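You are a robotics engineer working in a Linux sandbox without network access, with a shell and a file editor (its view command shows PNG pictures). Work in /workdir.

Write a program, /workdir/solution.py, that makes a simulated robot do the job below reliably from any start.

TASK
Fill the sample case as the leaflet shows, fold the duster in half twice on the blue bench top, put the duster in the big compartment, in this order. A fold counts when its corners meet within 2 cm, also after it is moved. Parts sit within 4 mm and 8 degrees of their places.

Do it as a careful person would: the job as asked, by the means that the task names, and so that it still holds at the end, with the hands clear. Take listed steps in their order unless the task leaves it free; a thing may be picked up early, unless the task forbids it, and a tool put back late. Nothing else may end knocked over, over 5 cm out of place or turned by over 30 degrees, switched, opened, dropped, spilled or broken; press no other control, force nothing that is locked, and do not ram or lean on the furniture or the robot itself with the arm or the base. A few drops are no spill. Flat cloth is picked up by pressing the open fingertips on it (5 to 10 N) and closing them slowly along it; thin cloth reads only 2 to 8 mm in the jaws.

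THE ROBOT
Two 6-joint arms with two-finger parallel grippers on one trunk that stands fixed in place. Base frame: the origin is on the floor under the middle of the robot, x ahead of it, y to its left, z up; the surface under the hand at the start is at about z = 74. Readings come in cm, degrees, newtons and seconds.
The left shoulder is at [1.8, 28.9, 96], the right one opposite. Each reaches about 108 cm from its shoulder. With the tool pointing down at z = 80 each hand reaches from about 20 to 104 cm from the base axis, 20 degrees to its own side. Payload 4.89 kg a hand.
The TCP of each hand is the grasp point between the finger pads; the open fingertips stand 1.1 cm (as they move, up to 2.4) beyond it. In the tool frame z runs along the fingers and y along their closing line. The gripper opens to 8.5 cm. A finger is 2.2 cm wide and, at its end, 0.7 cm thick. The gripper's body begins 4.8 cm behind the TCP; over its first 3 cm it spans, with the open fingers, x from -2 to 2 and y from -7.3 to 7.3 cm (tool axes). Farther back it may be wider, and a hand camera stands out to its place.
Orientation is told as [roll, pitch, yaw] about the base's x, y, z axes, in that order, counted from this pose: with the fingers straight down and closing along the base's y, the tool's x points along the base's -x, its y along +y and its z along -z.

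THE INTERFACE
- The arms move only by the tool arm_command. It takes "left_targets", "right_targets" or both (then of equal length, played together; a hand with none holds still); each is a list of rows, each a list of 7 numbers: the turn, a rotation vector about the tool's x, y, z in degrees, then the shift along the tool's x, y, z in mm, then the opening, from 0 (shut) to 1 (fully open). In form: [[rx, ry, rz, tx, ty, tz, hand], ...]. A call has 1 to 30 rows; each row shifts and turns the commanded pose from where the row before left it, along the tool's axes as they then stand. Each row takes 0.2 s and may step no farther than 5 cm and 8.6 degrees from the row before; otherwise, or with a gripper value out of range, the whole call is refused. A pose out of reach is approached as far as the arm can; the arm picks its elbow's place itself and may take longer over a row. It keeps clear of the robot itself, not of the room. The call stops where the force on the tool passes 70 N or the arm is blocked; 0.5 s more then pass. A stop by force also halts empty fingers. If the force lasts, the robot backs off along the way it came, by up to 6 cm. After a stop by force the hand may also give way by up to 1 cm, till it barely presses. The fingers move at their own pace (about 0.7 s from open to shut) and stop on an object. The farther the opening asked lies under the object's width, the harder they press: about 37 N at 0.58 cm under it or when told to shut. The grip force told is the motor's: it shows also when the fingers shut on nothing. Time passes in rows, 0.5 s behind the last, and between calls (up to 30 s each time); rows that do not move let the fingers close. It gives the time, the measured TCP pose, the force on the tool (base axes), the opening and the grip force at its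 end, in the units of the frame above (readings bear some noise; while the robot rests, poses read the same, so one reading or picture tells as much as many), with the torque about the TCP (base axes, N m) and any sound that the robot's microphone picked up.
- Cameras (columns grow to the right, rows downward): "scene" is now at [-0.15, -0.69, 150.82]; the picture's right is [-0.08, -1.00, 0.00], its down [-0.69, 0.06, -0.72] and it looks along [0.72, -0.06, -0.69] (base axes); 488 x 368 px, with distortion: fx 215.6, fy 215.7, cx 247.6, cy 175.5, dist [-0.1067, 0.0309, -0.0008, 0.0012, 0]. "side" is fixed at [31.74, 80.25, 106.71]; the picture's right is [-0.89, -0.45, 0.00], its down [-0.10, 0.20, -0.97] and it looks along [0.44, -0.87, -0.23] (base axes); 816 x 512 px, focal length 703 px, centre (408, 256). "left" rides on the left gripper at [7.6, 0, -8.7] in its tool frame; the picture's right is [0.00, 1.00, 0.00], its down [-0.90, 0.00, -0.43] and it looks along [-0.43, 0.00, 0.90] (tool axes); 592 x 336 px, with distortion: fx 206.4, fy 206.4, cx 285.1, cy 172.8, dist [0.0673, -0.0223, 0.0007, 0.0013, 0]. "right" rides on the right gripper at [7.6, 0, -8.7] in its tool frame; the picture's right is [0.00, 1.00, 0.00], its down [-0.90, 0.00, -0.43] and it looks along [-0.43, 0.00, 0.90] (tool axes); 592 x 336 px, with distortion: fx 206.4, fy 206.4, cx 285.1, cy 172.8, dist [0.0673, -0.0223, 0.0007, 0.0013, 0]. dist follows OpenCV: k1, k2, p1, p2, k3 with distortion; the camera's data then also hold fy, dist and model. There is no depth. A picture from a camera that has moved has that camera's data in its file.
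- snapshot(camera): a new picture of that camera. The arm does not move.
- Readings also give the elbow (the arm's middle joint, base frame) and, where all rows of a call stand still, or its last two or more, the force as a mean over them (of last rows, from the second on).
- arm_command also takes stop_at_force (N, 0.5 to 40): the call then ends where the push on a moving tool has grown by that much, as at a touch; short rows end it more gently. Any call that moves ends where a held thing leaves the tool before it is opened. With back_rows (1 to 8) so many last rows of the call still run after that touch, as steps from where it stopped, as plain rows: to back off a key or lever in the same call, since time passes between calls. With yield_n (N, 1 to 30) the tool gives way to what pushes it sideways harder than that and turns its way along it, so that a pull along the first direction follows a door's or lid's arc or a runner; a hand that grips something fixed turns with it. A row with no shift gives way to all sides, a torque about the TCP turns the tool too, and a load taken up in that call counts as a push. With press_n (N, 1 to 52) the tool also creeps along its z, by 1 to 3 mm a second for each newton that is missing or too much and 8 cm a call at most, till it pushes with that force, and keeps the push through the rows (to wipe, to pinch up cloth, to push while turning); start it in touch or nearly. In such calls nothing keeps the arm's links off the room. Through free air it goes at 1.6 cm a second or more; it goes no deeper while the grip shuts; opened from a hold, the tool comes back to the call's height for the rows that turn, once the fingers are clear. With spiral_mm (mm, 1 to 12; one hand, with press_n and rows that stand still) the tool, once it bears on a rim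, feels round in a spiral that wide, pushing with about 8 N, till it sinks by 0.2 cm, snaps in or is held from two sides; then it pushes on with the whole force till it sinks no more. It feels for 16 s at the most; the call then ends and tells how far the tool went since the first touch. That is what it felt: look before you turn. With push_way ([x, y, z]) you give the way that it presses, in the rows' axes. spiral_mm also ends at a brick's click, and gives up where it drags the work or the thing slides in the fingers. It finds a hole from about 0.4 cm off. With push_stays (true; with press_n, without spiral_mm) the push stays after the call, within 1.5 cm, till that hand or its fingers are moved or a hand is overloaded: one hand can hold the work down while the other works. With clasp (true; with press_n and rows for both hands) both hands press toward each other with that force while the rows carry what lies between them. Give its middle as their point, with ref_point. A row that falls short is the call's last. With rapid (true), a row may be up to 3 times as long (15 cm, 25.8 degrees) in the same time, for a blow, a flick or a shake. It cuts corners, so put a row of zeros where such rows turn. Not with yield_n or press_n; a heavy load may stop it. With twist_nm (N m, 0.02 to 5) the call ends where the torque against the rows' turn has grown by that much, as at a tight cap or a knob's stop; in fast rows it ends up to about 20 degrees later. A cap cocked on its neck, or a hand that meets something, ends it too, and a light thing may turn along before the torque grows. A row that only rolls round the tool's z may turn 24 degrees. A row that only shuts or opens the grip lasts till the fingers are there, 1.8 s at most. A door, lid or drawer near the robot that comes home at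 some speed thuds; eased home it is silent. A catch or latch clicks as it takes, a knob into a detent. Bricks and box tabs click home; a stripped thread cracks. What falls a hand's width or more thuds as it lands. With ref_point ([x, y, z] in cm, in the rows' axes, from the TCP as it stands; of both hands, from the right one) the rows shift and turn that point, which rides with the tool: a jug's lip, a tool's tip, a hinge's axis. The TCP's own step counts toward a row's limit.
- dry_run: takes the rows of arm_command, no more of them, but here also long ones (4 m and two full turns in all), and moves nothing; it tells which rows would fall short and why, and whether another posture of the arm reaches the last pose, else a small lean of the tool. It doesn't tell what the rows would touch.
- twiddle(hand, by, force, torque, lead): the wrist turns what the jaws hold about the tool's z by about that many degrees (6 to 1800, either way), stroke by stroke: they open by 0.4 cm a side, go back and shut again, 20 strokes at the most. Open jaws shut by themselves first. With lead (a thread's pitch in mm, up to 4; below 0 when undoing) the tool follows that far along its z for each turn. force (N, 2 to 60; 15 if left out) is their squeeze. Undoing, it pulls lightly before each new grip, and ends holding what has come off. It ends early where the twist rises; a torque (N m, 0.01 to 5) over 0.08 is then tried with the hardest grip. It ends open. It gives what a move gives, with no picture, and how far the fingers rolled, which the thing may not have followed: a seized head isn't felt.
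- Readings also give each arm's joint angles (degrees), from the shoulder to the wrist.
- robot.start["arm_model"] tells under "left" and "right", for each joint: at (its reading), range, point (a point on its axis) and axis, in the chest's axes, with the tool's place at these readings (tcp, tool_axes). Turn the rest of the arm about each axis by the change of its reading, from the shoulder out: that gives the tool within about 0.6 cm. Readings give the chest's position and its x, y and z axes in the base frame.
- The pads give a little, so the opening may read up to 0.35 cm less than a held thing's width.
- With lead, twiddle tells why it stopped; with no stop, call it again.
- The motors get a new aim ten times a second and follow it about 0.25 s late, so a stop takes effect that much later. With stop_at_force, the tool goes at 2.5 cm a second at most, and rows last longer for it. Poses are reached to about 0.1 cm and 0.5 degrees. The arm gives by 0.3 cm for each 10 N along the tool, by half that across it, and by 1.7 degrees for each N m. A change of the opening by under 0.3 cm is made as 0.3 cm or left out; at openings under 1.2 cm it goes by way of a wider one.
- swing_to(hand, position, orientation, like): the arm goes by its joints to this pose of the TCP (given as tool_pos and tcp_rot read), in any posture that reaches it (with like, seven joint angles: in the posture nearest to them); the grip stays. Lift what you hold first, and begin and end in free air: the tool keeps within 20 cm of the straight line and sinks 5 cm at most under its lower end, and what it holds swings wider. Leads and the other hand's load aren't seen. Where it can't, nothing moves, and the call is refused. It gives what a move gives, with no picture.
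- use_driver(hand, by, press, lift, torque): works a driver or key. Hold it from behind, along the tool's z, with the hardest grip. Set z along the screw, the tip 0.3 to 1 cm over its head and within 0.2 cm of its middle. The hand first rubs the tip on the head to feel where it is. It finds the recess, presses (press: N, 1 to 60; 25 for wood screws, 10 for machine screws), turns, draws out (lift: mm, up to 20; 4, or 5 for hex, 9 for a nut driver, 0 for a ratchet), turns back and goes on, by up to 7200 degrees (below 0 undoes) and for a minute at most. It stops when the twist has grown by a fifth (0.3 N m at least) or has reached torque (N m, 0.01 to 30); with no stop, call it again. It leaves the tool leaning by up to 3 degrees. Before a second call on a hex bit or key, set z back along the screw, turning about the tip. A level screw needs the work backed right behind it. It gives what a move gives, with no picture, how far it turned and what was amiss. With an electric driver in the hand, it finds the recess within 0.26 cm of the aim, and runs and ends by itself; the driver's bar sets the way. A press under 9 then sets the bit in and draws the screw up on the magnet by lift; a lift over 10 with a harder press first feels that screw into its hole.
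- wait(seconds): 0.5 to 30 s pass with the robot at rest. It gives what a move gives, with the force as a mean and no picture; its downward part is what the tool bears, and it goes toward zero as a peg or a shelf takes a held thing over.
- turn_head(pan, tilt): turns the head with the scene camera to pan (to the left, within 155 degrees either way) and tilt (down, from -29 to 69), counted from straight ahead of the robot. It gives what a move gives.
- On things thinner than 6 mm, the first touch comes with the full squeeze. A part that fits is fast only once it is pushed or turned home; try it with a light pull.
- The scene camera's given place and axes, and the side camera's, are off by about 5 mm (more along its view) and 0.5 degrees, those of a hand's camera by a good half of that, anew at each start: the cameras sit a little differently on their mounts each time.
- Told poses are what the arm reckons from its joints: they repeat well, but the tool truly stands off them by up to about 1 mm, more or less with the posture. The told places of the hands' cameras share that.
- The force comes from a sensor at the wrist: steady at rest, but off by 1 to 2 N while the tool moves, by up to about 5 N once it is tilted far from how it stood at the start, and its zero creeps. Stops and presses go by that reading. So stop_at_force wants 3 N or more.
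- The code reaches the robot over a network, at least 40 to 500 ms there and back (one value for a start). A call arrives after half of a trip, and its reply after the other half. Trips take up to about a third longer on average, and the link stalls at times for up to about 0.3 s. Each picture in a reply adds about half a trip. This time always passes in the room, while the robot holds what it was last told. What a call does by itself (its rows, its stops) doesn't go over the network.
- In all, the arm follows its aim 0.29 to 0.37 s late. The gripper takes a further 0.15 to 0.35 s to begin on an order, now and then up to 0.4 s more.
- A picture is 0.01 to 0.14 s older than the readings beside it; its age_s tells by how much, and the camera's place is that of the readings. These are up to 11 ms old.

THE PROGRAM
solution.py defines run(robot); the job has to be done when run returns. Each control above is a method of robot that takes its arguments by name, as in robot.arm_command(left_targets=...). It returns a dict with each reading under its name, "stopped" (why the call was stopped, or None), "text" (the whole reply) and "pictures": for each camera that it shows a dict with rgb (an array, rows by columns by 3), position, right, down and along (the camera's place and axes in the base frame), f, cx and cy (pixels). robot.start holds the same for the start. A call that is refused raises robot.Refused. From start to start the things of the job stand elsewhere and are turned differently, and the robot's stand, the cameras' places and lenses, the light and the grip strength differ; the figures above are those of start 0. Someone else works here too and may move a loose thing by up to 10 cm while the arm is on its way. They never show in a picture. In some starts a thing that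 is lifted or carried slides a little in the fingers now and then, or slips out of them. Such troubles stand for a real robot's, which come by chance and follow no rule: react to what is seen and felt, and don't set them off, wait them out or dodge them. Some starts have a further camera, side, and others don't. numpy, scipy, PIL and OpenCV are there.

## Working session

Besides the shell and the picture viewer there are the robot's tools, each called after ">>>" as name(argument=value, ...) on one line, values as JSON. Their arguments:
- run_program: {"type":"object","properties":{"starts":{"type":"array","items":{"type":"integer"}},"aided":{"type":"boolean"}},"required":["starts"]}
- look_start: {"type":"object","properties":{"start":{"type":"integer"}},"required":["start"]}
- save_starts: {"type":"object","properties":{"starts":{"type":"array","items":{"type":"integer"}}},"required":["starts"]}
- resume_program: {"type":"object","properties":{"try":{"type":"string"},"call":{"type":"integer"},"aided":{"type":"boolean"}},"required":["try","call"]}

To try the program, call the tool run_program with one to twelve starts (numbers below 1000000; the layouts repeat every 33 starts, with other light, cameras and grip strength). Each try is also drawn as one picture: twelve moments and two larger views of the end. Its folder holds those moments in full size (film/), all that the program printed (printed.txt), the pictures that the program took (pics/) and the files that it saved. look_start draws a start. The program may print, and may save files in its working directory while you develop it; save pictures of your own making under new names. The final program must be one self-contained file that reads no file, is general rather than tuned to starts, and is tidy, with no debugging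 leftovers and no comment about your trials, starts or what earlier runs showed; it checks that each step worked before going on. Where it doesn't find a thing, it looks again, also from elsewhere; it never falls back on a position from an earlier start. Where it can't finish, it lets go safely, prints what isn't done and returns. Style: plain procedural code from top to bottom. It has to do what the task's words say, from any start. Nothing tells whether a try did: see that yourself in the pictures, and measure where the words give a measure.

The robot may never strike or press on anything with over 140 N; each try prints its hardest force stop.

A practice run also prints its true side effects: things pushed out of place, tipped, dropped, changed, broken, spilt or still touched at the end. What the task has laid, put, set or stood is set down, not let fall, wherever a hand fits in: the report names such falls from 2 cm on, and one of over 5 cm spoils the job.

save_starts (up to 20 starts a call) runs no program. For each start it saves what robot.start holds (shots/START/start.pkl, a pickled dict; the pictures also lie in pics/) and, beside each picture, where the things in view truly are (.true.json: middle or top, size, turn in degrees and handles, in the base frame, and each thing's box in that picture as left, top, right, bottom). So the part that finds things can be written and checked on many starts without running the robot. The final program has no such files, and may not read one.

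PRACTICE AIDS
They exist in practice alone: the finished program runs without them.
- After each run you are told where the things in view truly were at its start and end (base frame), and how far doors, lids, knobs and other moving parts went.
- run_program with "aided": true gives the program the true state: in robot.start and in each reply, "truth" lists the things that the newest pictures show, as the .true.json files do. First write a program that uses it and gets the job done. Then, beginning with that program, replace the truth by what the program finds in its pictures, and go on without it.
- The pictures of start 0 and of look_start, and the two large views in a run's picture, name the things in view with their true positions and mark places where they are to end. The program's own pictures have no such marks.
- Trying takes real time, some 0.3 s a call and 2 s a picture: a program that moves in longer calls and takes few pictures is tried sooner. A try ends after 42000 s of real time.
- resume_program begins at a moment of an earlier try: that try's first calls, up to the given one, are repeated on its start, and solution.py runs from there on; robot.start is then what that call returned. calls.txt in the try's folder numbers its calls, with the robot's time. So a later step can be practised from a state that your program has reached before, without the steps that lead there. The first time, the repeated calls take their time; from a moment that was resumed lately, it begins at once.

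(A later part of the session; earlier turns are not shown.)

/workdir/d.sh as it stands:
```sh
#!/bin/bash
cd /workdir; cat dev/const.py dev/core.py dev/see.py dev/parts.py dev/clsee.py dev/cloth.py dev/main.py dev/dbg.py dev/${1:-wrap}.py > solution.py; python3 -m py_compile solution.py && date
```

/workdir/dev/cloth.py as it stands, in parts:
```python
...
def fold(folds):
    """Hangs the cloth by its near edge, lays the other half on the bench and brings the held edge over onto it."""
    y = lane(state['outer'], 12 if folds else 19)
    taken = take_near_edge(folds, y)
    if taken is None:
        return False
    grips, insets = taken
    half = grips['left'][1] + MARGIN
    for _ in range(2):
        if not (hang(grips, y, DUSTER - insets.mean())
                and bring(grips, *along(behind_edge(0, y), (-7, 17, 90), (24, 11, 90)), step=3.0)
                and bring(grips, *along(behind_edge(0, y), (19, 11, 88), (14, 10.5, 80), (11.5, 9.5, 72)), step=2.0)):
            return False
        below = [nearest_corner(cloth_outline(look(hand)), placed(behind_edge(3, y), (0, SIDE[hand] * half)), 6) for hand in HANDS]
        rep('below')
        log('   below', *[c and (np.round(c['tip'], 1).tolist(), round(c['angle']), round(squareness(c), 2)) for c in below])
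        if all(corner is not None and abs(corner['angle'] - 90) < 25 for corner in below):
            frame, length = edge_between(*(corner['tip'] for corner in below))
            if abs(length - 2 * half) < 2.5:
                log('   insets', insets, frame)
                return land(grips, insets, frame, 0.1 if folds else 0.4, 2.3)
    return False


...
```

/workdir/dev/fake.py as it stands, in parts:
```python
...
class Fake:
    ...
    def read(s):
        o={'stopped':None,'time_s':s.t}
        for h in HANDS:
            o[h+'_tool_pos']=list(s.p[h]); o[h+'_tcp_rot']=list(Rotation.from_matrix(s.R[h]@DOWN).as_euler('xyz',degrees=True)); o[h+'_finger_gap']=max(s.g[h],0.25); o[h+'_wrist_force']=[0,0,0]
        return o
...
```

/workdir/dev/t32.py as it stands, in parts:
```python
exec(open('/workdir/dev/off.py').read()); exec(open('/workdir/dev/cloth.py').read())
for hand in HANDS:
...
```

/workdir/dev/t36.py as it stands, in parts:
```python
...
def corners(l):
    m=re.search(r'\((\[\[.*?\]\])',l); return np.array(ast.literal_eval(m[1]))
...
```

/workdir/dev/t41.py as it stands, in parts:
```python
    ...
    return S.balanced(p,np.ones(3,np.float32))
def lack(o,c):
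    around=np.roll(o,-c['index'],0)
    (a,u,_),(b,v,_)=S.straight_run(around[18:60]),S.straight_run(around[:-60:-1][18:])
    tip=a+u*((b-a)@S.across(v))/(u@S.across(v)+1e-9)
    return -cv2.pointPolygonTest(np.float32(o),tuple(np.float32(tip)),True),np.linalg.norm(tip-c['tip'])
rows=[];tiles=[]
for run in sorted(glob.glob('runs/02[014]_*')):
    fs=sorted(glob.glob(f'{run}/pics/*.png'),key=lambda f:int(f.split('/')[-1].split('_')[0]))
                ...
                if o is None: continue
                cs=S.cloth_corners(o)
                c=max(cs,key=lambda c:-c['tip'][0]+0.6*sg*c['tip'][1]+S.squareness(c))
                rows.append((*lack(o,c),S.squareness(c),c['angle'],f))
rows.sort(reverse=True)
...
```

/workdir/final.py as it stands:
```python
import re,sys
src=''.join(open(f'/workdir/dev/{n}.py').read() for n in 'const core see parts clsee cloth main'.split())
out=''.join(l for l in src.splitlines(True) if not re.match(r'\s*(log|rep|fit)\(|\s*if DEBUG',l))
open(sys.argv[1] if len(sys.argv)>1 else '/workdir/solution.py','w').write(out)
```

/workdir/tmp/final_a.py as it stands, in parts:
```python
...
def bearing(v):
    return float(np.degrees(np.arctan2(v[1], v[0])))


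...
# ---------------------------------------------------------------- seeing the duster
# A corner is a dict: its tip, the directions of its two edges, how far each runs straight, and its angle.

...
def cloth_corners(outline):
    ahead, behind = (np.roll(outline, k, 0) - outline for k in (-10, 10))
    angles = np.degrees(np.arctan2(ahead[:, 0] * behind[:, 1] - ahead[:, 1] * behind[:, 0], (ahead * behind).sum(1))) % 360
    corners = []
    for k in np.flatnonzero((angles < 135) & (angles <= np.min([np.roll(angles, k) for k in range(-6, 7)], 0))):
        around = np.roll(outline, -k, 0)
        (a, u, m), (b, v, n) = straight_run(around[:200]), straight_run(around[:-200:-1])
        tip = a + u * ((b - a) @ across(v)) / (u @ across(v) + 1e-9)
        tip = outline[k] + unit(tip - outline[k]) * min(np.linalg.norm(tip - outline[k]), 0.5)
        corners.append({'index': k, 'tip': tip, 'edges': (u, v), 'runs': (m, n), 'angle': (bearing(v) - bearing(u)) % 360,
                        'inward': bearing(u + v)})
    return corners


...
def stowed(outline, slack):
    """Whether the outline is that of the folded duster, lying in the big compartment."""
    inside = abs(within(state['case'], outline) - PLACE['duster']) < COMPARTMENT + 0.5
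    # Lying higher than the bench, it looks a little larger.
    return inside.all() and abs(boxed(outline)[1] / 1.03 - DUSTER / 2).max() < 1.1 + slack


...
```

View /workdir/tmp/a.png

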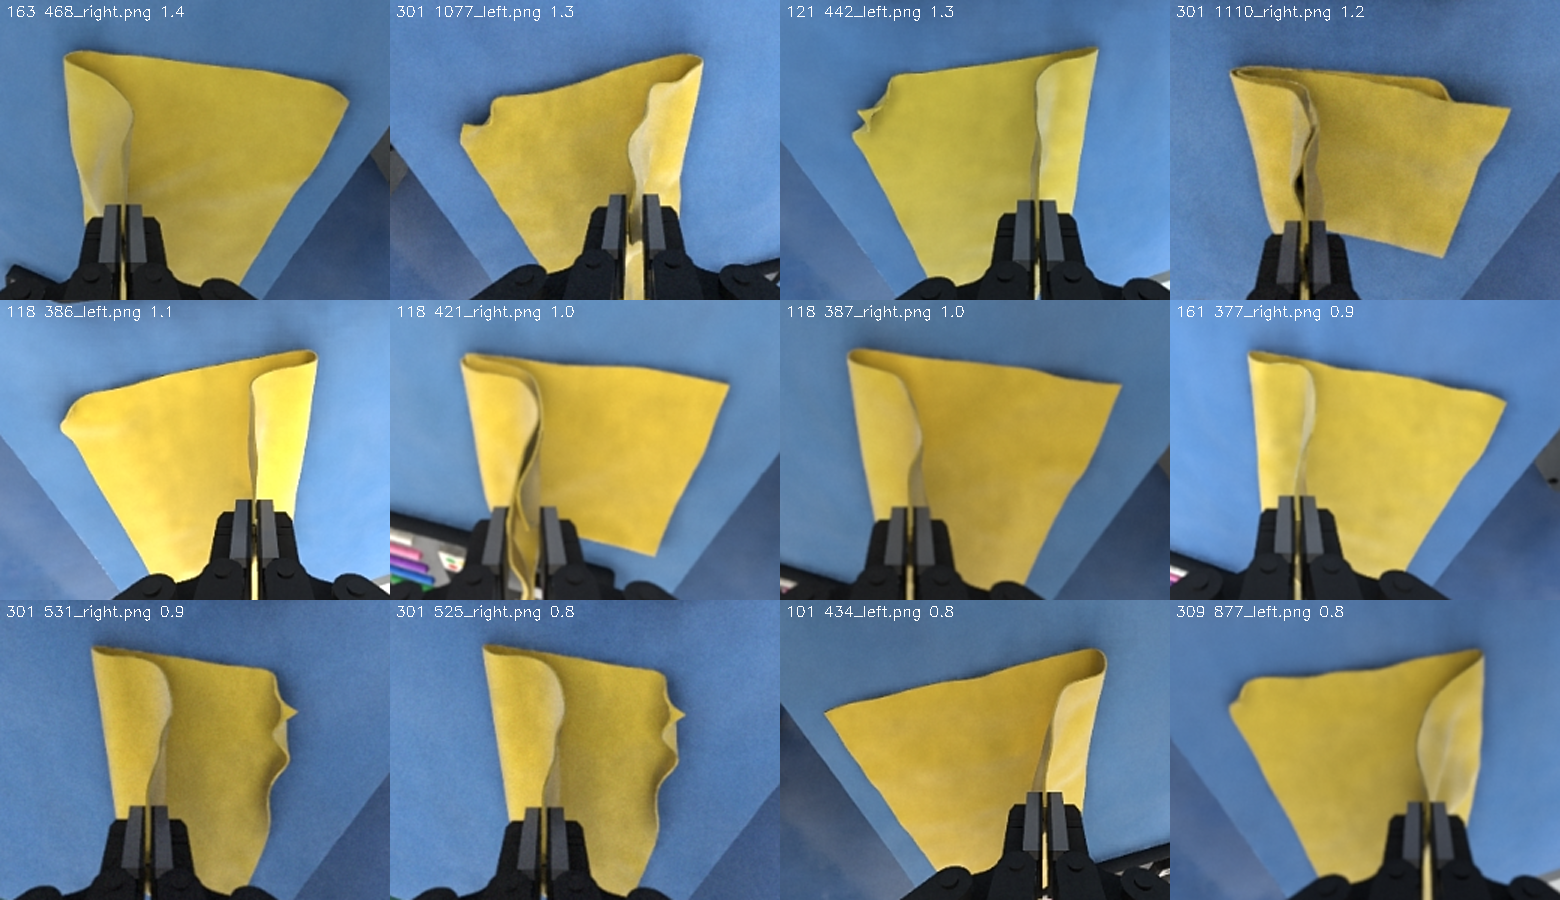

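```bash
cd /workdir && python3 - <<'E'
s=open('dev/t41.py').read()
i=s.index('def lack'); j=s.index('rows=[]')
s=s[:i]+'''def lack(o,c):
    near=np.float32(np.roll(o,30-c['index'],0)[:61])
    hull=cv2.convexHull(near)
    return max(cv2.pointPolygonTest(hull,tuple(p),True) for p in near),0
'''+s[j:].replace("runs/02[014]_*","runs/0[12][01478]_*")
s=s.replace("cs=S.cloth_corners(o)\n","cs=S.cloth_corners(o)\n                if not cs: continue\n")
open('dev/t42.py','w').write(s)
E
python3 dev/t42.py; grep -h "^== fit" runs/018_start54/log.txt runs/017_start16/log.txt | cut -c1-120
```

```text
lack 0.61 off 0.00 sq 0.60 ang 94 runs/024_start301/pics/1110_right.png
lack 0.58 off 0.00 sq 0.25 ang 108 runs/024_start301/pics/1077_left.png
lack 0.40 off 0.00 sq 1.00 ang 96 runs/017_start6/pics/138_left.png
lack 0.39 off 0.00 sq -0.18 ang 132 runs/024_start301/pics/531_right.png
lack 0.36 off 0.00 sq 1.00 ang 88 runs/021_start140/pics/342_right.png
lack 0.35 off 0.00 sq -0.33 ang 143 runs/020_start121/pics/442_left.png
lack 0.33 off 0.00 sq -0.17 ang 131 runs/024_start301/pics/525_right.png
lack 0.32 off 0.00 sq 1.00 ang 85 runs/020_start100/pics/396_right.png
lack 0.31 off 0.00 sq 0.96 ang 80 runs/024_start310/pics/404_right.png
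lack 0.31 off 0.00 sq 1.00 ang 90 runs/017_start2/pics/100_right.png
lack 0.29 off 0.00 sq 1.00 ang 90 runs/018_start42/pics/418_left.png
lack 0.29 off 0.00 sq 1.00 ang 93 runs/020_start113/pics/553_right.png
lack 0.28 off 0.00 sq 1.00 ang 88 runs/017_start25/pics/146_left.png
lack 0.28 off 0.00 sq 0.59 ang 107 runs/017_start10/pics/135_left.png
lack 0.26 off 0.00 sq 0.99 ang 82 runs/018_start44/pics/539_left.png
lack 0.26 off 0.00 sq 1.00 ang 87 runs/020_start102/pics/657_right.png
250 [0.08 0.12 0.22]
```

View /workdir/tmp/a.png

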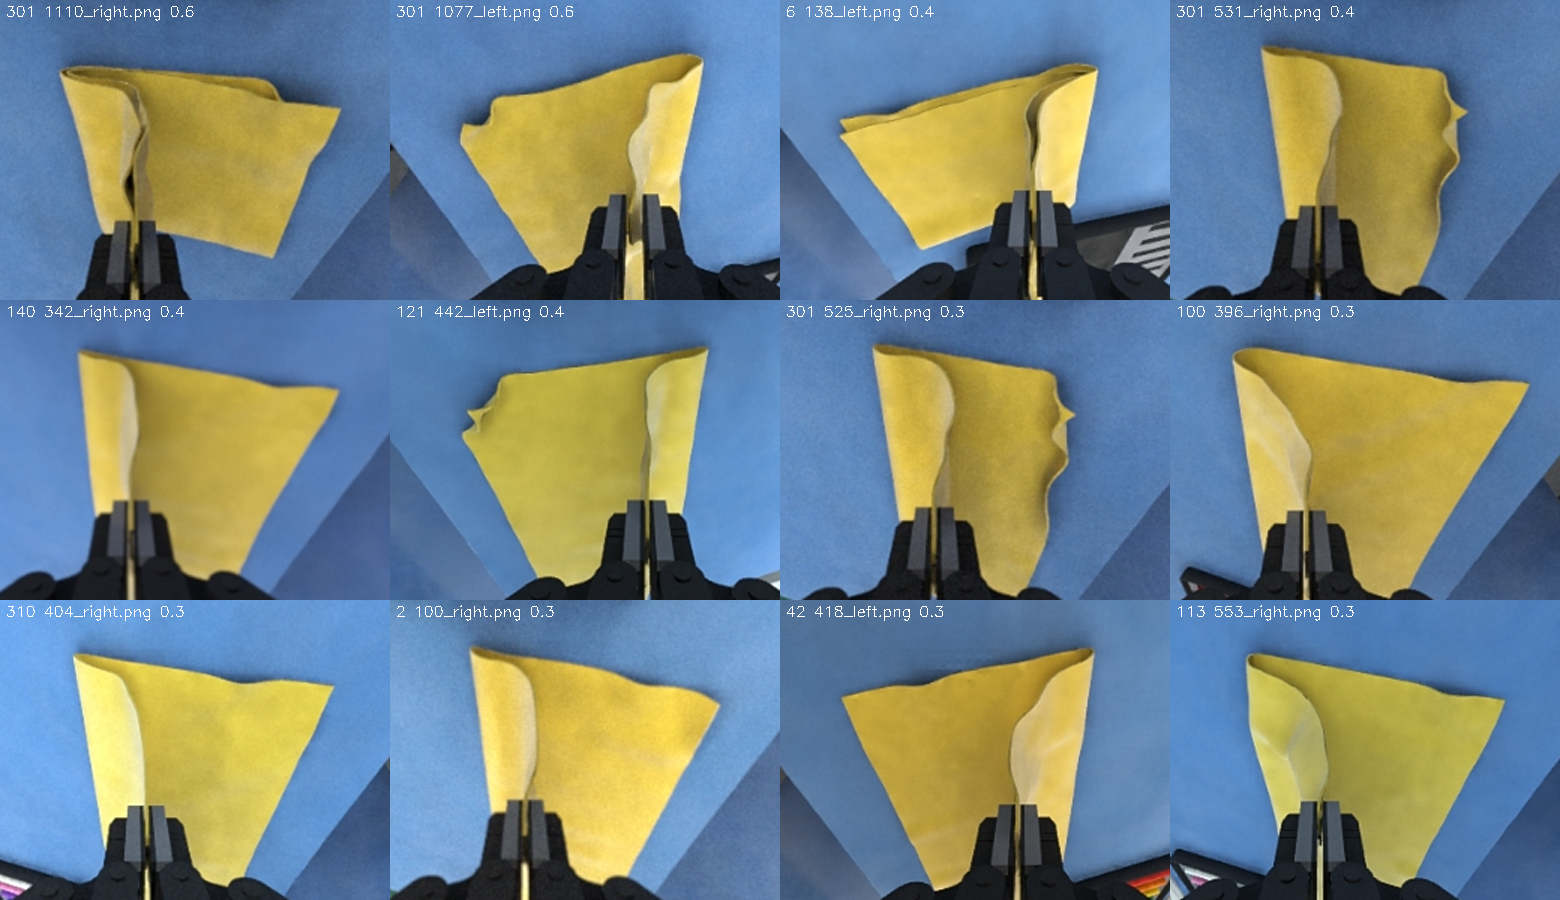

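```bash
cd /workdir && for f in const cloth main clsee; do cp dev/$f.py dev/${f}_v8.py; done && python3 - <<'E'
def sub(f,a,b):
    s=open(f).read(); assert s.count(a)==1,(f,a,s.count(a)); open(f,'w').write(s.replace(a,b))
sub('dev/clsee.py',"# A corner is a dict: its tip, the directions of its two edges, how far each runs straight, and its angle.",
"# A corner is a dict: its index in the outline, its tip, how far its two edges run straight, its angle,\n# the bearing into the cloth, and the depth of the deepest notch near it, which shows where cloth is tucked in.")
sub('dev/clsee.py',"""        corners.append({'index': k, 'tip': tip, 'edges': (u, v), 'runs': (m, n), 'angle': (bearing(v) - bearing(u)) % 360,
                        'inward': bearing(u + v)})
""","""        near = np.float32(np.roll(around, 30, 0)[:61])
        hull = cv2.convexHull(near)
        corners.append({'index': k, 'tip': tip, 'runs': (m, n), 'angle': (bearing(v) - bearing(u)) % 360, 'inward': bearing(u + v),
                        'notch': max(cv2.pointPolygonTest(hull, tuple(point), True) for point in near)})
""")
sub('dev/cloth.py',"abs(corner['angle'] - 90) < 25 for corner in below","abs(corner['angle'] - 90) < 25 and corner['notch'] < 0.5 for corner in below")
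sub('dev/main.py',"/ 1.03 -","/ 1.04 -")
E
python3 final.py && python3 -m py_compile solution.py && python3 chk.py && grep -n "'edges'" solution.py; diff tmp/final_a.py solution.py; sed -e "s/^def lack(o,c):/def lack(o,c):\n    return c['notch'],0/" -e "s/0\[12\]\[01478\]_/024_/" dev/t42.py > dev/t43.py && python3 dev/t43.py | head -5; cp solution.py tmp/final_b.py; md5sum solution.py
```

```text
undefined set()
unused set()
longest line 136 lines 1572
966c966,967
< # A corner is a dict: its tip, the directions of its two edges, how far each runs straight, and its angle.
---
> # A corner is a dict: its index in the outline, its tip, how far its two edges run straight, its angle,
> # the bearing into the cloth, and the depth of the deepest notch near it, which shows where cloth is tucked in.
1021,1022c1022,1025
<         corners.append({'index': k, 'tip': tip, 'edges': (u, v), 'runs': (m, n), 'angle': (bearing(v) - bearing(u)) % 360,
<                         'inward': bearing(u + v)})
---
>         near = np.float32(np.roll(around, 30, 0)[:61])
>         hull = cv2.convexHull(near)
>         corners.append({'index': k, 'tip': tip, 'runs': (m, n), 'angle': (bearing(v) - bearing(u)) % 360, 'inward': bearing(u + v),
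>                         'notch': max(cv2.pointPolygonTest(hull, tuple(point), True) for point in near)})
1445c1448
<         if all(corner is not None and abs(corner['angle'] - 90) < 25 for corner in below):
---
>         if all(corner is not None and abs(corner['angle'] - 90) < 25 and corner['notch'] < 0.5 for corner in below):
1482c1485
<     return inside.all() and abs(boxed(outline)[1] / 1.03 - DUSTER / 2).max() < 1.1 + slack
---
>     return inside.all() and abs(boxed(outline)[1] / 1.04 - DUSTER / 2).max() < 1.1 + slack
lack 0.61 off 0.00 sq 0.60 ang 94 runs/024_start301/pics/1110_right.png
lack 0.58 off 0.00 sq 0.25 ang 108 runs/024_start301/pics/1077_left.png
lack 0.39 off 0.00 sq -0.18 ang 132 runs/024_start301/pics/531_right.png
lack 0.33 off 0.00 sq -0.17 ang 131 runs/024_start301/pics/525_right.png
lack 0.31 off 0.00 sq 0.96 ang 80 runs/024_start310/pics/404_right.png
ece7e43626834b8a8ceeb54ca0cccbf2  solution.py
```

>>> run_program(starts=[312,313,314,315,316,317,318,319,320,321,322,323])

```text
start 312: the program ran to its end; ended at 786 s after 408 calls; force stops 0; side effects: none; picture: runs/025_start312/film.png
truly, at the start (base frame, cm): sample case middle [79.5, 2.5, 75.1], turned 4.0 degrees; neon sample middle [88.2, -19.2, 74.8], turned 110.0 degrees; neon sample middle [60.3, -36.0, 74.8], turned -3.0 degrees; neon sample middle [77.2, -23.3, 74.8], turned -96.0 degrees; neon sample middle [74.2, -41.6, 74.8], turned -96.0 degrees; neon sample middle [90.5, -46.7, 74.8], turned -141.0 degrees; neon sample middle [103.3, -38.8, 74.8], turned -12.0 degrees; neon sample middle [73.2, -34.4, 74.8], turned 122.0 degrees; neon sample middle [64.3, -38.7, 74.8], turned -168.0 degrees; remote middle [100.5, -25.6, 74.8], turned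 18.0 degrees; battery pack middle [91.4, -33.1, 75.1], turned 170.0 degrees; duster middle [80.0, 35.2, 76.6], its own corners [[77.6, 45.2, 76.2], [82.0, 38.6, 74.1], [87.0, 29.1, 74.1], [77.9, 39.1, 76.7]], 18% lying open; blue bench top top [94.0, 10.0, 74.0], turned -90.0 degrees; big compartment top [75.9, -3.8, 74.5], turned 4.0 degrees
truly, at the end (base frame, cm): sample case middle [79.5, 2.2, 75.1], turned 3.0 degrees; neon sample middle [67.4, 12.0, 75.3], turned -177.0 degrees; neon sample middle [70.7, 12.2, 75.3], turned -177.0 degrees; neon sample middle [74.0, 12.2, 75.3], turned 4.0 degrees; neon sample middle [77.3, 12.5, 75.3], turned 4.0 degrees; neon sample middle [80.6, 12.6, 75.3], turned 3.0 degrees; neon sample middle [83.9, 12.8, 75.3], turned 4.0 degrees; neon sample middle [87.1, 13.1, 75.3], turned -177.0 degrees; neon sample middle [90.5, 13.4, 75.3], turned -177.0 degrees; remote middle [89.6, 1.5, 75.3], turned 4.0 degrees; battery pack middle [90.2, -7.7, 75.6], turned -176.0 degrees; duster middle [75.2, -3.6, 75.0], its own corners [[67.8, 2.5, 74.8], [68.7, 2.6, 75.1], [68.2, 2.9, 74.6], [68.3, 2.9, 74.8]], 25% lying open; blue bench top top [94.0, 10.0, 74.0], turned -90.0 degrees; big compartment top [75.9, -4.0, 74.5], turned 3.0 degrees
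Done.

start 313: the program ran to its end; ended at 655 s after 359 calls; force stops 0; side effects: none; picture: runs/025_start313/film.png
truly, at the start (base frame, cm): sample case middle [82.3, -21.3, 75.1], turned 87.0 degrees; neon sample middle [80.1, -47.1, 74.8], turned -72.0 degrees; neon sample middle [65.9, -50.7, 74.8], turned -97.0 degrees; neon sample middle [95.7, -53.1, 74.8], turned 79.0 degrees; neon sample middle [79.6, -53.6, 74.8], turned -59.0 degrees; neon sample middle [78.7, -60.6, 74.8], turned 93.0 degrees; neon sample middle [96.3, -62.5, 74.8], turned 142.0 degrees; neon sample middle [84.9, -40.8, 74.8], turned -108.0 degrees; neon sample middle [70.6, -42.5, 74.8], turned -71.0 degrees; remote middle [97.3, -44.3, 74.8], turned -87.0 degrees; battery pack middle [65.8, -60.5, 75.1], turned -128.0 degrees; duster middle [79.3, 15.8, 75.9], its own corners [[72.5, 21.6, 76.4], [78.9, 19.2, 74.1], [88.8, 15.8, 74.1], [75.2, 18.8, 77.0]], 20% lying open; blue bench top top [94.0, -10.0, 74.0], turned -90.0 degrees; big compartment top [88.1, -25.6, 74.5], turned 87.0 degrees
truly, at the end (base frame, cm): sample case middle [82.0, -21.2, 75.1], turned 87.0 degrees; neon sample middle [71.1, -32.3, 75.3], turned -93.0 degrees; neon sample middle [71.3, -28.9, 75.3], turned -93.0 degrees; neon sample middle [71.4, -25.6, 75.3], turned 87.0 degrees; neon sample middle [71.6, -22.3, 75.3], turned -93.0 degrees; neon sample middle [71.8, -19.1, 75.3], turned 87.0 degrees; neon sample middle [71.9, -15.8, 75.3], turned 87.0 degrees; neon sample middle [72.0, -12.4, 75.3], turned -93.0 degrees; neon sample middle [72.2, -9.1, 75.3], turned -93.0 degrees; remote middle [83.7, -11.3, 75.3], turned -93.0 degrees; battery pack middle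 [92.9, -11.8, 75.6], turned -93.0 degrees; duster middle [87.6, -25.4, 74.9], its own corners [[80.7, -18.4, 74.8], [80.9, -18.3, 75.0], [81.0, -18.1, 75.1], [80.9, -18.2, 74.6]], 26% lying open; blue bench top top [94.0, -10.0, 74.0], turned -90.0 degrees; big compartment top [87.8, -25.5, 74.5], turned 87.0 degrees; neon gull middle [64.2, 88.5, 74.8], turned -91.0 degrees; neon gull middle [70.5, 88.5, 74.8], turned -90.0 degrees
Done.

start 314: the program ran to its end; ended at 977 s after 539 calls; force stops 0; side effects: none; picture: runs/025_start314/film.png
truly, at the start (base frame, cm): sample case middle [82.2, -0.5, 75.1], turned 93.0 degrees; neon sample middle [92.5, -24.3, 74.8], turned -58.0 degrees; neon sample middle [70.3, -45.9, 74.8], turned -56.0 degrees; neon sample middle [71.4, -27.8, 74.8], turned -47.0 degrees; neon sample middle [78.9, -31.0, 74.8], turned -171.0 degrees; neon sample middle [69.0, -19.3, 74.8], turned -107.0 degrees; neon sample middle [85.9, -46.0, 74.8], turned 88.0 degrees; neon sample middle [80.9, -40.6, 74.8], turned -88.0 degrees; neon sample middle [82.7, -22.3, 74.8], turned 125.0 degrees; remote middle [93.4, -34.2, 74.8], turned -55.0 degrees; battery pack middle [103.0, -20.1, 75.1], turned -51.0 degrees; duster middle [88.6, 32.1, 75.8], its own corners [[80.0, 37.7, 74.8], [88.0, 36.1, 74.1], [99.7, 33.9, 74.4], [81.4, 37.3, 75.5]], 21% lying open; blue bench top top [99.0, 10.0, 74.0], turned -90.0 degrees; big compartment top [88.4, -4.2, 74.5], turned 93.0 degrees
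truly, at the end (base frame, cm): sample case middle [81.9, -0.5, 75.1], turned 93.0 degrees; neon sample middle [72.2, -12.5, 75.3], turned -87.0 degrees; neon sample middle [72.0, -9.2, 75.3], turned -87.0 degrees; neon sample middle [71.8, -5.9, 75.3], turned -87.0 degrees; neon sample middle [71.6, -2.7, 75.3], turned -87.0 degrees; neon sample middle [71.4, 0.7, 75.3], turned -87.0 degrees; neon sample middle [71.2, 3.9, 75.3], turned 93.0 degrees; neon sample middle [71.1, 7.2, 75.3], turned -87.0 degrees; neon sample middle [70.9, 10.5, 75.3], turned 93.0 degrees; remote middle [82.5, 9.6, 75.3], turned -87.0 degrees; battery pack middle [91.8, 10.1, 75.6], turned -87.0 degrees; duster middle [87.8, -4.7, 75.1], its own corners [[81.3, -11.9, 74.9], [81.8, -11.5, 75.1], [81.2, -11.7, 74.6], [80.9, -11.5, 74.7]], 24% lying open; blue bench top top [99.0, 10.0, 74.0], turned -90.0 degrees; big compartment top [88.1, -4.2, 74.5], turned 93.0 degrees
Done.

start 315: the program ran to its end; ended at 786 s after 387 calls; force stops 0; side effects: none; picture: runs/025_start315/film.png
truly, at the start (base frame, cm): sample case middle [80.9, -7.4, 75.1], turned -93.0 degrees; neon sample middle [80.9, -34.5, 74.8], turned -97.0 degrees; neon sample middle [69.0, -33.2, 74.8], turned 55.0 degrees; neon sample middle [65.9, -27.6, 74.8], turned -93.0 degrees; neon sample middle [78.3, -31.0, 74.8], turned 94.0 degrees; neon sample middle [73.8, -46.2, 74.8], turned -62.0 degrees; neon sample middle [73.6, -40.3, 74.8], turned -81.0 degrees; neon sample middle [83.5, -38.9, 74.8], turned 90.0 degrees; neon sample middle [63.9, -40.5, 74.8], turned 68.0 degrees; remote middle [104.7, -37.0, 74.8], turned -145.0 degrees; battery pack middle [88.8, -31.2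, 75.1], turned -161.0 degrees; duster middle [81.7, 28.1, 76.2], its own corners [[76.3, 36.5, 76.5], [82.4, 32.1, 74.1], [92.0, 23.4, 74.1], [79.5, 34.5, 77.9]], 21% lying open; blue bench top top [94.0, 5.0, 74.0], turned -90.0 degrees; big compartment top [75.1, -3.1, 74.5], turned -93.0 degrees
truly, at the end (base frame, cm): sample case middle [80.8, -7.4, 75.1], turned -93.0 degrees; neon sample middle [91.7, 3.6, 75.3], turned -93.0 degrees; neon sample middle [91.5, 0.3, 75.3], turned 87.0 degrees; neon sample middle [91.4, -3.0, 75.3], turned -93.0 degrees; neon sample middle [91.2, -6.3, 75.3], turned 87.0 degrees; neon sample middle [91.0, -9.6, 75.3], turned -93.0 degrees; neon sample middle [90.9, -12.9, 75.3], turned -93.0 degrees; neon sample middle [90.8, -16.1, 75.3], turned 87.0 degrees; neon sample middle [90.5, -19.4, 75.3], turned 87.0 degrees; remote middle [79.0, -17.3, 75.3], turned 87.0 degrees; battery pack middle [69.7, -16.9, 75.6], turned -93.0 degrees; duster middle [74.3, -3.1, 74.9], its own corners [[66.9, -9.8, 74.8], [67.1, -9.7, 74.9], [67.2, -9.9, 75.5], [67.1, -9.7, 74.6]], 26% lying open; blue bench top top [94.0, 5.0, 74.0], turned -90.0 degrees; big compartment top [75.0, -3.1, 74.5], turned -93.0 degrees
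Done.

start 316: the program ran to its end; ended at 863 s after 474 calls; force stops 0; side effects: none; picture: runs/025_start316/film.png
truly, at the start (base frame, cm): sample case middle [79.8, 4.3, 75.1], turned -88.0 degrees; neon sample middle [107.3, -36.3, 74.8], turned -90.0 degrees; neon sample middle [76.3, -46.4, 74.8], turned 90.0 degrees; neon sample middle [97.7, -17.9, 74.8], turned -114.0 degrees; neon sample middle [67.8, -21.8, 74.8], turned -127.0 degrees; neon sample middle [86.3, -40.1, 74.8], turned 44.0 degrees; neon sample middle [62.3, -38.3, 74.8], turned -160.0 degrees; neon sample middle [76.7, -38.5, 74.8], turned -80.0 degrees; neon sample middle [78.9, -22.5, 74.8], turned -98.0 degrees; remote middle [85.4, -28.0, 74.8], turned -75.0 degrees; battery pack middle [101.5, -28.4, 75.1], turned 2.0 degrees; duster middle [82.9, 30.2, 75.7], its own corners [[76.9, 37.6, 76.3], [81.6, 33.3, 74.1], [95.3, 25.2, 74.1], [80.9, 38.0, 76.2]], 27% lying open; blue bench top top [94.0, 10.0, 74.0], turned -90.0 degrees; big compartment top [73.6, 8.1, 74.5], turned -88.0 degrees
truly, at the end (base frame, cm): sample case middle [79.4, 4.3, 75.1], turned -88.0 degrees; neon sample middle [89.2, 16.2, 75.3], turned -88.0 degrees; neon sample middle [89.4, 12.8, 75.3], turned 92.0 degrees; neon sample middle [89.5, 9.7, 75.3], turned -88.0 degrees; neon sample middle [89.6, 6.3, 75.3], turned -88.0 degrees; neon sample middle [89.7, 3.1, 75.3], turned 92.0 degrees; neon sample middle [89.8, -0.2, 75.3], turned -88.0 degrees; neon sample middle [90.0, -3.6, 75.3], turned -88.0 degrees; neon sample middle [90.1, -6.9, 75.3], turned -88.0 degrees; remote middle [78.4, -5.7, 75.3], turned -87.0 degrees; battery pack middle [69.1, -6.1,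 75.6], turned 92.0 degrees; duster middle [72.4, 8.4, 75.1], its own corners [[66.1, 15.2, 74.6], [66.1, 15.0, 75.6], [65.9, 15.2, 74.8], [66.0, 15.0, 74.7]], 24% lying open; blue bench top top [94.0, 10.0, 74.0], turned -90.0 degrees; big compartment top [73.2, 8.1, 74.5], turned -88.0 degrees
Done.

start 317: the program ran to its end; ended at 656 s after 389 calls; force stops 0; side effects: none; picture: runs/025_start317/film.png
truly, at the start (base frame, cm): sample case middle [80.4, -28.9, 75.1], turned -89.0 degrees; neon sample middle [88.8, -74.4, 74.8], turned -93.0 degrees; neon sample middle [66.8, -76.5, 74.8], turned -91.0 degrees; neon sample middle [77.1, -62.2, 74.8], turned 44.0 degrees; neon sample middle [68.5, -63.1, 74.8], turned 54.0 degrees; neon sample middle [66.8, -47.3, 74.8], turned -72.0 degrees; neon sample middle [85.5, -66.6, 74.8], turned 23.0 degrees; neon sample middle [76.7, -54.7, 74.8], turned -86.0 degrees; neon sample middle [62.2, -61.8, 74.8], turned 1.0 degrees; remote middle [95.6, -52.9, 74.8], turned -114.0 degrees; battery pack middle [99.1, -61.4, 75.1], turned 155.0 degrees; duster middle [76.4, 4.2, 75.7], its own corners [[69.4, 11.2, 75.6], [75.1, 6.9, 74.1], [87.8, 3.4, 74.6], [71.8, 8.8, 76.1]], 21% lying open; blue bench top top [94.0, -20.0, 74.0], turned -90.0 degrees; big compartment top [74.3, -25.1, 74.5], turned -89.0 degrees
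truly, at the end (base frame, cm): sample case middle [80.2, -28.9, 75.1], turned -89.0 degrees; neon sample middle [90.3, -17.3, 75.3], turned -89.0 degrees; neon sample middle [90.4, -20.4, 75.3], turned -89.0 degrees; neon sample middle [90.5, -23.8, 75.3], turned 91.0 degrees; neon sample middle [90.6, -27.1, 75.3], turned 91.0 degrees; neon sample middle [90.6, -30.4, 75.3], turned -89.0 degrees; neon sample middle [90.6, -33.6, 75.3], turned 91.0 degrees; neon sample middle [90.7, -37.0, 75.3], turned -89.0 degrees; neon sample middle [90.9, -40.3, 75.3], turned 91.0 degrees; remote middle [79.1, -38.9, 75.3], turned -88.0 degrees; battery pack middle [69.8, -39.1, 75.6], turned -89.0 degrees; duster middle [73.5, -25.1, 75.1], its own corners [[66.7, -31.9, 75.3], [67.2, -32.1, 75.9], [66.4, -31.9, 75.8], [67.1, -31.7, 75.5]], 26% lying open; blue bench top top [94.0, -20.0, 74.0], turned -90.0 degrees; big compartment top [74.1, -25.1, 74.5], turned -89.0 degrees; neon gull middle [64.2, 78.5, 74.8], turned -91.0 degrees; neon gull middle [70.5, 78.5, 74.8], turned -90.0 degrees
Done.

start 318: the program ran to its end; ended at 835 s after 449 calls; force stops 0; side effects: none; picture: runs/025_start318/film.png
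truly, at the start (base frame, cm): sample case middle [78.7, 8.3, 75.1], turned -100.0 degrees; neon sample middle [71.8, -26.3, 74.8], turned 49.0 degrees; neon sample middle [81.2, -15.2, 74.8], turned 103.0 degrees; neon sample middle [99.3, -17.9, 74.8], turned 174.0 degrees; neon sample middle [95.4, -38.1, 74.8], turned -49.0 degrees; neon sample middle [64.1, -20.7, 74.8], turned -172.0 degrees; neon sample middle [77.5, -43.6, 74.8], turned 19.0 degrees; neon sample middle [66.3, -35.7, 74.8], turned -96.0 degrees; neon sample middle [85.2, -32.2, 74.8], turned -97.0 degrees; remote middle [83.3, -23.7, 74.8], turned -82.0 degrees; battery pack middle [95.6, -27.8, 75.1], turned 107.0 degrees; duster middle [87.2, 33.9, 75.7], its own corners [[77.5, 39.4, 77.1], [85.0, 35.3, 74.1], [93.9, 36.2, 74.1], [85.7, 43.3, 74.1]], 28% lying open; blue bench top top [94.0, 15.0, 74.0], turned -90.0 degrees; big compartment top [73.5, 13.2, 74.5], turned -100.0 degrees
truly, at the end (base frame, cm): sample case middle [78.6, 8.3, 75.1], turned -100.0 degrees; neon sample middle [90.8, 17.7, 75.3], turned 80.0 degrees; neon sample middle [90.2, 14.6, 75.3], turned 80.0 degrees; neon sample middle [89.6, 11.3, 75.3], turned 80.0 degrees; neon sample middle [89.1, 8.0, 75.3], turned -100.0 degrees; neon sample middle [88.5, 4.9, 75.3], turned -100.0 degrees; neon sample middle [88.0, 1.5, 75.3], turned 80.0 degrees; neon sample middle [87.4, -1.7, 75.3], turned -100.0 degrees; neon sample middle [86.7, -5.0, 75.3], turned -100.0 degrees; remote middle [75.5, -1.3, 75.3], turned -100.0 degrees; battery pack middle [66.4, 0.3, 75.6], turned 80.0 degrees; duster middle [72.6, 13.0, 74.9], its own corners [[64.9, 7.2, 75.2], [64.4, 7.5, 75.3], [64.9, 7.5, 74.8], [64.4, 7.4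, 74.6]], 27% lying open; blue bench top top [94.0, 15.0, 74.0], turned -90.0 degrees; big compartment top [73.4, 13.3, 74.5], turned -100.0 degrees; marker middle [70.1, -84.8, 74.8], turned 5.0 degrees
Done.

start 319: the program ran to its end; ended at 995 s after 516 calls; force stops 0; side effects: none; picture: runs/025_start319/film.png
truly, at the start (base frame, cm): sample case middle [77.4, 7.6, 75.1], turned -174.0 degrees; neon sample middle [67.7, -42.6, 74.8], turned -88.0 degrees; neon sample middle [66.9, -24.7, 74.8], turned -84.0 degrees; neon sample middle [65.4, -16.0, 74.8], turned -72.0 degrees; neon sample middle [75.0, -19.9, 74.8], turned -174.0 degrees; neon sample middle [63.1, -31.3, 74.8], turned -138.0 degrees; neon sample middle [72.8, -35.1, 74.8], turned 133.0 degrees; neon sample middle [80.1, -17.0, 74.8], turned 29.0 degrees; neon sample middle [65.6, -20.4, 74.8], turned -95.0 degrees; remote middle [94.8, -33.5, 74.8], turned -133.0 degrees; battery pack middle [87.3, -19.4, 75.1], turned 76.0 degrees; duster middle [86.1, 39.0, 76.1], its own corners [[78.4, 45.0, 76.1], [85.4, 42.9, 74.1], [95.0, 40.0, 74.1], [82.1, 46.1, 74.9]], 20% lying open; blue bench top top [94.0, 15.0, 74.0], turned -90.0 degrees; big compartment top [80.7, 14.0, 74.5], turned -174.0 degrees
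truly, at the end (base frame, cm): sample case middle [77.2, 7.4, 75.1], turned -174.0 degrees; neon sample middle [89.8, -1.8, 75.3], turned 6.0 degrees; neon sample middle [86.5, -2.0, 75.3], turned 6.0 degrees; neon sample middle [83.2, -2.4, 75.3], turned 6.0 degrees; neon sample middle [79.9, -2.7, 75.3], turned -174.0 degrees; neon sample middle [76.6, -3.2, 75.3], turned 6.0 degrees; neon sample middle [73.4, -3.5, 75.3], turned -175.0 degrees; neon sample middle [70.0, -3.8, 75.3], turned -174.0 degrees; neon sample middle [66.8, -4.1, 75.3], turned 5.0 degrees; remote middle [67.2, 7.5, 75.3], turned 5.0 degrees; battery pack middle [66.2, 16.9, 75.6], turned -174.0 degrees; duster middle [80.0, 13.4, 75.2], its own corners [[74.0, 5.6, 74.6], [74.0, 5.8, 74.7], [73.7, 5.9, 74.8], [74.1, 6.3, 75.1]], 25% lying open; blue bench top top [94.0, 15.0, 74.0], turned -90.0 degrees; big compartment top [80.6, 13.8, 74.5], turned -174.0 degrees; marker middle [70.1, -84.8, 74.8], turned 5.0 degrees
Done.

start 320: the program ran to its end; ended at 1114 s after 557 calls; force stops 0; side effects: none; picture: runs/025_start320/film.png
truly, at the start (base frame, cm): sample case middle [82.0, 22.6, 75.1], turned 2.0 degrees; neon sample middle [84.6, -14.5, 74.8], turned -177.0 degrees; neon sample middle [74.0, -6.5, 74.8], turned -63.0 degrees; neon sample middle [66.6, -27.3, 74.8], turned 158.0 degrees; neon sample middle [76.4, -13.3, 74.8], turned 105.0 degrees; neon sample middle [65.0, -12.7, 74.8], turned 105.0 degrees; neon sample middle [83.9, -24.5, 74.8], turned -25.0 degrees; neon sample middle [81.0, 1.7, 74.8], turned -73.0 degrees; neon sample middle [65.6, 0.5, 74.8], turned -97.0 degrees; remote middle [92.4, -7.5, 74.8], turned 58.0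 degrees; battery pack middle [90.8, -20.0, 75.1], turned 26.0 degrees; duster middle [78.8, 54.8, 75.8], its own corners [[73.7, 62.2, 74.3], [80.5, 58.1, 74.1], [88.2, 50.9, 75.7], [75.9, 63.2, 74.9]], 20% lying open; blue bench top top [94.0, 30.0, 74.0], turned -90.0 degrees; big compartment top [78.2, 16.5, 74.5], turned 2.0 degrees
truly, at the end (base frame, cm): sample case middle [82.0, 22.5, 75.1], turned 2.0 degrees; neon sample middle [70.1, 32.3, 75.3], turned -177.0 degrees; neon sample middle [73.3, 32.6, 75.3], turned 3.0 degrees; neon sample middle [76.7, 32.6, 75.3], turned 2.0 degrees; neon sample middle [79.9, 32.9, 75.3], turned -177.0 degrees; neon sample middle [83.2, 33.0, 75.3], turned -178.0 degrees; neon sample middle [86.5, 33.1, 75.3], turned 2.0 degrees; neon sample middle [89.8, 33.3, 75.3], turned 2.0 degrees; neon sample middle [93.1, 33.3, 75.3], turned 2.0 degrees; remote middle [92.1, 21.9, 75.3], turned 2.0 degrees; battery pack middle [83.7, -12.1, 75.5], turned -66.0 degrees; duster middle [77.8, 16.3, 74.9], its own corners [[70.3, 23.1, 74.9], [70.8, 23.0, 75.4], [70.5, 22.9, 74.6], [70.5, 22.9, 74.8]], 27% lying open; blue bench top top [94.0, 30.0, 74.0], turned -90.0 degrees; big compartment top [78.3, 16.3, 74.5], turned 2.0 degrees; marker middle [70.1, -69.8, 74.8], turned 5.0 degrees; torch middle [70.0, -77.0, 75.2], turned -6.0 degrees
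Not done: the battery pack is not in its pocket.

start 321: the program ran to its end; ended at 1488 s after 843 calls; force stops 0; side effects: none; picture: runs/025_start321/film.png
truly, at the start (base frame, cm): sample case middle [87.0, 3.2, 75.1], turned -98.0 degrees; neon sample middle [95.2, -19.1, 74.8], turned -116.0 degrees; neon sample middle [82.6, -38.0, 74.8], turned -69.0 degrees; neon sample middle [77.4, -23.3, 74.8], turned -75.0 degrees; neon sample middle [96.2, -39.6, 74.8], turned -160.0 degrees; neon sample middle [80.6, -45.7, 74.8], turned 137.0 degrees; neon sample middle [104.1, -34.1, 74.8], turned 17.0 degrees; neon sample middle [69.5, -38.8, 74.8], turned 83.0 degrees; neon sample middle [72.1, -32.3, 74.8], turned -140.0 degrees; remote middle [85.8, -26.7, 74.8], turned -15.0 degrees; battery pack middle [88.7, -44.4, 75.1], turned -12.0 degrees; duster middle [87.1, 34.7, 75.7], its own corners [[81.7, 44.0, 76.6], [86.6, 36.3, 74.1], [96.0, 31.5, 74.1], [87.4, 44.0, 74.5]], 25% lying open; blue bench top top [99.0, 10.0, 74.0], turned -90.0 degrees; big compartment top [81.6, 8.0, 74.5], turned -98.0 degrees
truly, at the end (base frame, cm): sample case middle [86.6, 3.3, 75.1], turned -98.0 degrees; neon sample middle [98.4, 13.3, 75.3], turned -98.0 degrees; neon sample middle [97.9, 10.0, 75.3], turned -98.0 degrees; neon sample middle [97.5, 6.8, 75.3], turned -98.0 degrees; neon sample middle [97.0, 3.5, 75.3], turned 82.0 degrees; neon sample middle [96.6, 0.2, 75.3], turned 82.0 degrees; neon sample middle [96.2, -3.0, 75.3], turned 82.0 degrees; neon sample middle [95.7, -6.3, 75.3], turned 83.0 degrees; neon sample middle [95.3, -9.5, 75.3], turned -98.0 degrees; remote middle [83.1, -18.7, 75.7], turned 143.0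 degrees; battery pack middle [74.8, -5.3, 75.6], turned -97.0 degrees; duster middle [80.8, 8.0, 74.9], its own corners [[73.1, 1.8, 75.2], [73.1, 2.1, 74.6], [72.8, 2.1, 74.9], [72.9, 2.1, 75.0]], 26% lying open; blue bench top top [99.0, 10.0, 74.0], turned -90.0 degrees; big compartment top [81.2, 8.0, 74.5], turned -98.0 degrees
Not done: the remote is not in its pocket.

start 322: the program ran to its end; ended at 828 s after 486 calls; force stops 0; side effects: none; picture: runs/025_start322/film.png
truly, at the start (base frame, cm): sample case middle [81.0, -5.0, 75.1], turned 175.0 degrees; neon sample middle [98.3, -43.0, 74.8], turned 1.0 degrees; neon sample middle [71.9, -38.7, 74.8], turned 144.0 degrees; neon sample middle [95.6, -29.3, 74.8], turned -159.0 degrees; neon sample middle [104.1, -17.4, 74.8], turned -157.0 degrees; neon sample middle [67.3, -49.8, 74.8], turned 131.0 degrees; neon sample middle [82.2, -39.6, 74.8], turned -107.0 degrees; neon sample middle [91.7, -41.3, 74.8], turned -177.0 degrees; neon sample middle [76.4, -54.7, 74.8], turned 16.0 degrees; remote middle [84.1, -31.0, 74.8], turned 51.0 degrees; battery pack middle [87.6, -49.3, 75.1], turned -6.0 degrees; duster middle [91.8, 30.0, 76.0], its own corners [[83.3, 36.5, 75.4], [91.4, 33.7, 74.1], [101.4, 31.6, 74.1], [86.4, 36.6, 74.8]], 20% lying open; blue bench top top [99.0, 5.0, 74.0], turned -90.0 degrees; big compartment top [85.5, 0.6, 74.5], turned 175.0 degrees
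truly, at the end (base frame, cm): sample case middle [81.0, -5.1, 75.1], turned 175.0 degrees; neon sample middle [91.8, -16.4, 75.3], turned -5.0 degrees; neon sample middle [88.4, -16.2, 75.3], turned 175.0 degrees; neon sample middle [85.1, -16.0, 75.3], turned -5.0 degrees; neon sample middle [81.8, -15.6, 75.3], turned 176.0 degrees; neon sample middle [78.5, -15.4, 75.3], turned 175.0 degrees; neon sample middle [75.2, -15.2, 75.3], turned -5.0 degrees; neon sample middle [71.9, -14.8, 75.3], turned -5.0 degrees; neon sample middle [68.7, -14.6, 75.3], turned 175.0 degrees; remote middle [71.1, -3.2, 75.3], turned 175.0 degrees; battery pack middle [71.9, 6.0, 75.6], turned 176.0 degrees; duster middle [85.2, 0.4, 74.9], its own corners [[77.6, -5.8, 74.8], [77.6, -5.7, 74.6], [77.6, -5.9, 75.0], [77.4, -5.7, 74.9]], 27% lying open; blue bench top top [99.0, 5.0, 74.0], turned -90.0 degrees; big compartment top [85.4, 0.5, 74.5], turned 175.0 degrees
Done.

start 323: the program ran to its end; ended at 770 s after 428 calls; force stops 0; side effects: none; picture: runs/025_start323/film.png
truly, at the start (base frame, cm): sample case middle [82.0, 8.4, 75.1], turned -92.0 degrees; neon sample middle [85.8, -26.2, 74.8], turned -146.0 degrees; neon sample middle [76.6, -31.2, 74.8], turned -76.0 degrees; neon sample middle [81.9, -15.7, 74.8], turned -95.0 degrees; neon sample middle [92.5, -17.0, 74.8], turned 106.0 degrees; neon sample middle [72.4, -38.7, 74.8], turned -3.0 degrees; neon sample middle [65.1, -25.1, 74.8], turned 0.0 degrees; neon sample middle [79.2, -23.4, 74.8], turned 175.0 degrees; neon sample middle [80.6, -10.0, 74.8], turned -95.0 degrees; remote middle [97.9, -30.5, 74.8], turned -94.0 degrees; battery pack middle [107.6, -26.8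, 75.1], turned 54.0 degrees; duster middle [88.3, 32.0, 76.3], its own corners [[86.7, 42.2, 74.3], [89.2, 33.6, 74.1], [94.2, 24.6, 74.1], [87.1, 37.2, 77.5]], 21% lying open; blue bench top top [99.0, 15.0, 74.0], turned -90.0 degrees; big compartment top [76.2, 12.6, 74.5], turned -92.0 degrees
truly, at the end (base frame, cm): sample case middle [81.8, 8.4, 75.1], turned -93.0 degrees; neon sample middle [92.7, 19.4, 75.3], turned -93.0 degrees; neon sample middle [92.6, 16.1, 75.3], turned -93.0 degrees; neon sample middle [92.4, 12.8, 75.3], turned -93.0 degrees; neon sample middle [92.3, 9.5, 75.3], turned 87.0 degrees; neon sample middle [92.1, 6.3, 75.3], turned 87.0 degrees; neon sample middle [91.9, 3.0, 75.3], turned 87.0 degrees; neon sample middle [91.7, -0.4, 75.3], turned 88.0 degrees; neon sample middle [91.6, -3.7, 75.3], turned -93.0 degrees; remote middle [80.1, -1.6, 75.3], turned -92.0 degrees; battery pack middle [70.8, -1.2, 75.6], turned 88.0 degrees; duster middle [75.2, 13.0, 75.0], its own corners [[68.6, 20.3, 75.1], [69.6, 20.2, 75.7], [69.3, 20.4, 74.9], [69.4, 20.4, 75.3]], 25% lying open; blue bench top top [99.0, 15.0, 74.0], turned -90.0 degrees; big compartment top [76.0, 12.6, 74.5], turned -93.0 degrees; marker middle [75.1, -84.8, 74.8], turned 5.0 degrees
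Done.
```

```bash
cd /workdir && for s in 320 321; do ls runs/025_start$s/pics | sed 's/_/ /' | sort -n | grep png | awk '{printf "%s%s ",$1,substr($2,1,1)}'; echo; echo; done; sed -n 1,3p runs/025_start320/calls.txt; grep -v "arm_command$\|snapshot$" runs/025_start320/calls.txt runs/025_start321/calls.txt | head
```

```text
000l 000r 000s 000s 003r 007l 010l 012l 016r 019r 021r 031r 042r 046l 056l 067l 070l 080l 090l 093l 102l 113l 115l 124l 135l 137l 141r 157l 168r 172l 174l 188l 197l 207l 209l 218l 228l 230l 239l 248l 251l 254r 269l 279r 283l 286r 288r 291l 295r 298l 300l 309l 318l 320l 324r 327l 330r 332r 335l 339r 342l 344l 347r 351l 353l 356r 359l 361l 365r 368l 371r 373r 376l 378l 382r 385l 387l 390r 394l 397r 399r 402l 405r 408l 410l 414r 417l 419l 421l 423l 426r 430l 433r 435r 438l 441r 444l 446l 449r 452r 454s 455s 457l 465s 469s 471s 473s 475s 476s 483s 487s 491s 498s 505r 507r 513r 519r 528l 529r 537r 539r 546r 552r 558r 564r 573l 574r 583r 586l 590r 596r 608l 610l 

000l 000r 000s 000s 003r 007l 010l 012l 016r 019r 021r 024r 026r 044l 054l 065l 069r 072r 089l 099l 109l 111l 120l 131l 134r 137r 153l 162l 172l 175r 178r 193l 202l 212l 215r 218r 233r 242r 251r 254r 262r 272r 274r 282r 292r 294r 302r 312r 314r 324r 326r 328r 330r 332r 334r 336r 338r 340r 343r 345r 347r 349r 351r 353r 355r 357r 359r 361r 363r 366r 368r 370r 372r 374r 376r 378r 380r 382r 384r 387r 389r 391r 393r 395r 397r 399r 401r 403r 405r 408r 410r 412r 414r 416r 418r 420r 422r 424r 426s 427s 429l 437s 438s 445r 454s 456s 458s 460s 461s 468s 472s 479s 481s 488r 490r 496r 505l 506r 515r 517r 524r 530r 536r 543r 549r 555r 562r 564r 571r 577r 583r 589r 595r 602r 609r 617s 619s 621s 623s 625s 626s 633s 637s 644s 646s 653r 655r 661r 669l 670r 680r 682r 688r 694r 701r 707r 713r 719r 726r 735s 737s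 738s 745s 753s 755s 757s 758s 765s 767s 769s 771s 773s 775s 779s 786s 788s 795r 797r 803r 809r 817l 818r 828r 830r 836r 842r 848r 854r 863l 864r 873r 875r 877r 883r 896l 899r 

1 2.0 s arm_command
2 3.7 s arm_command
3 3.9 s snapshot
```

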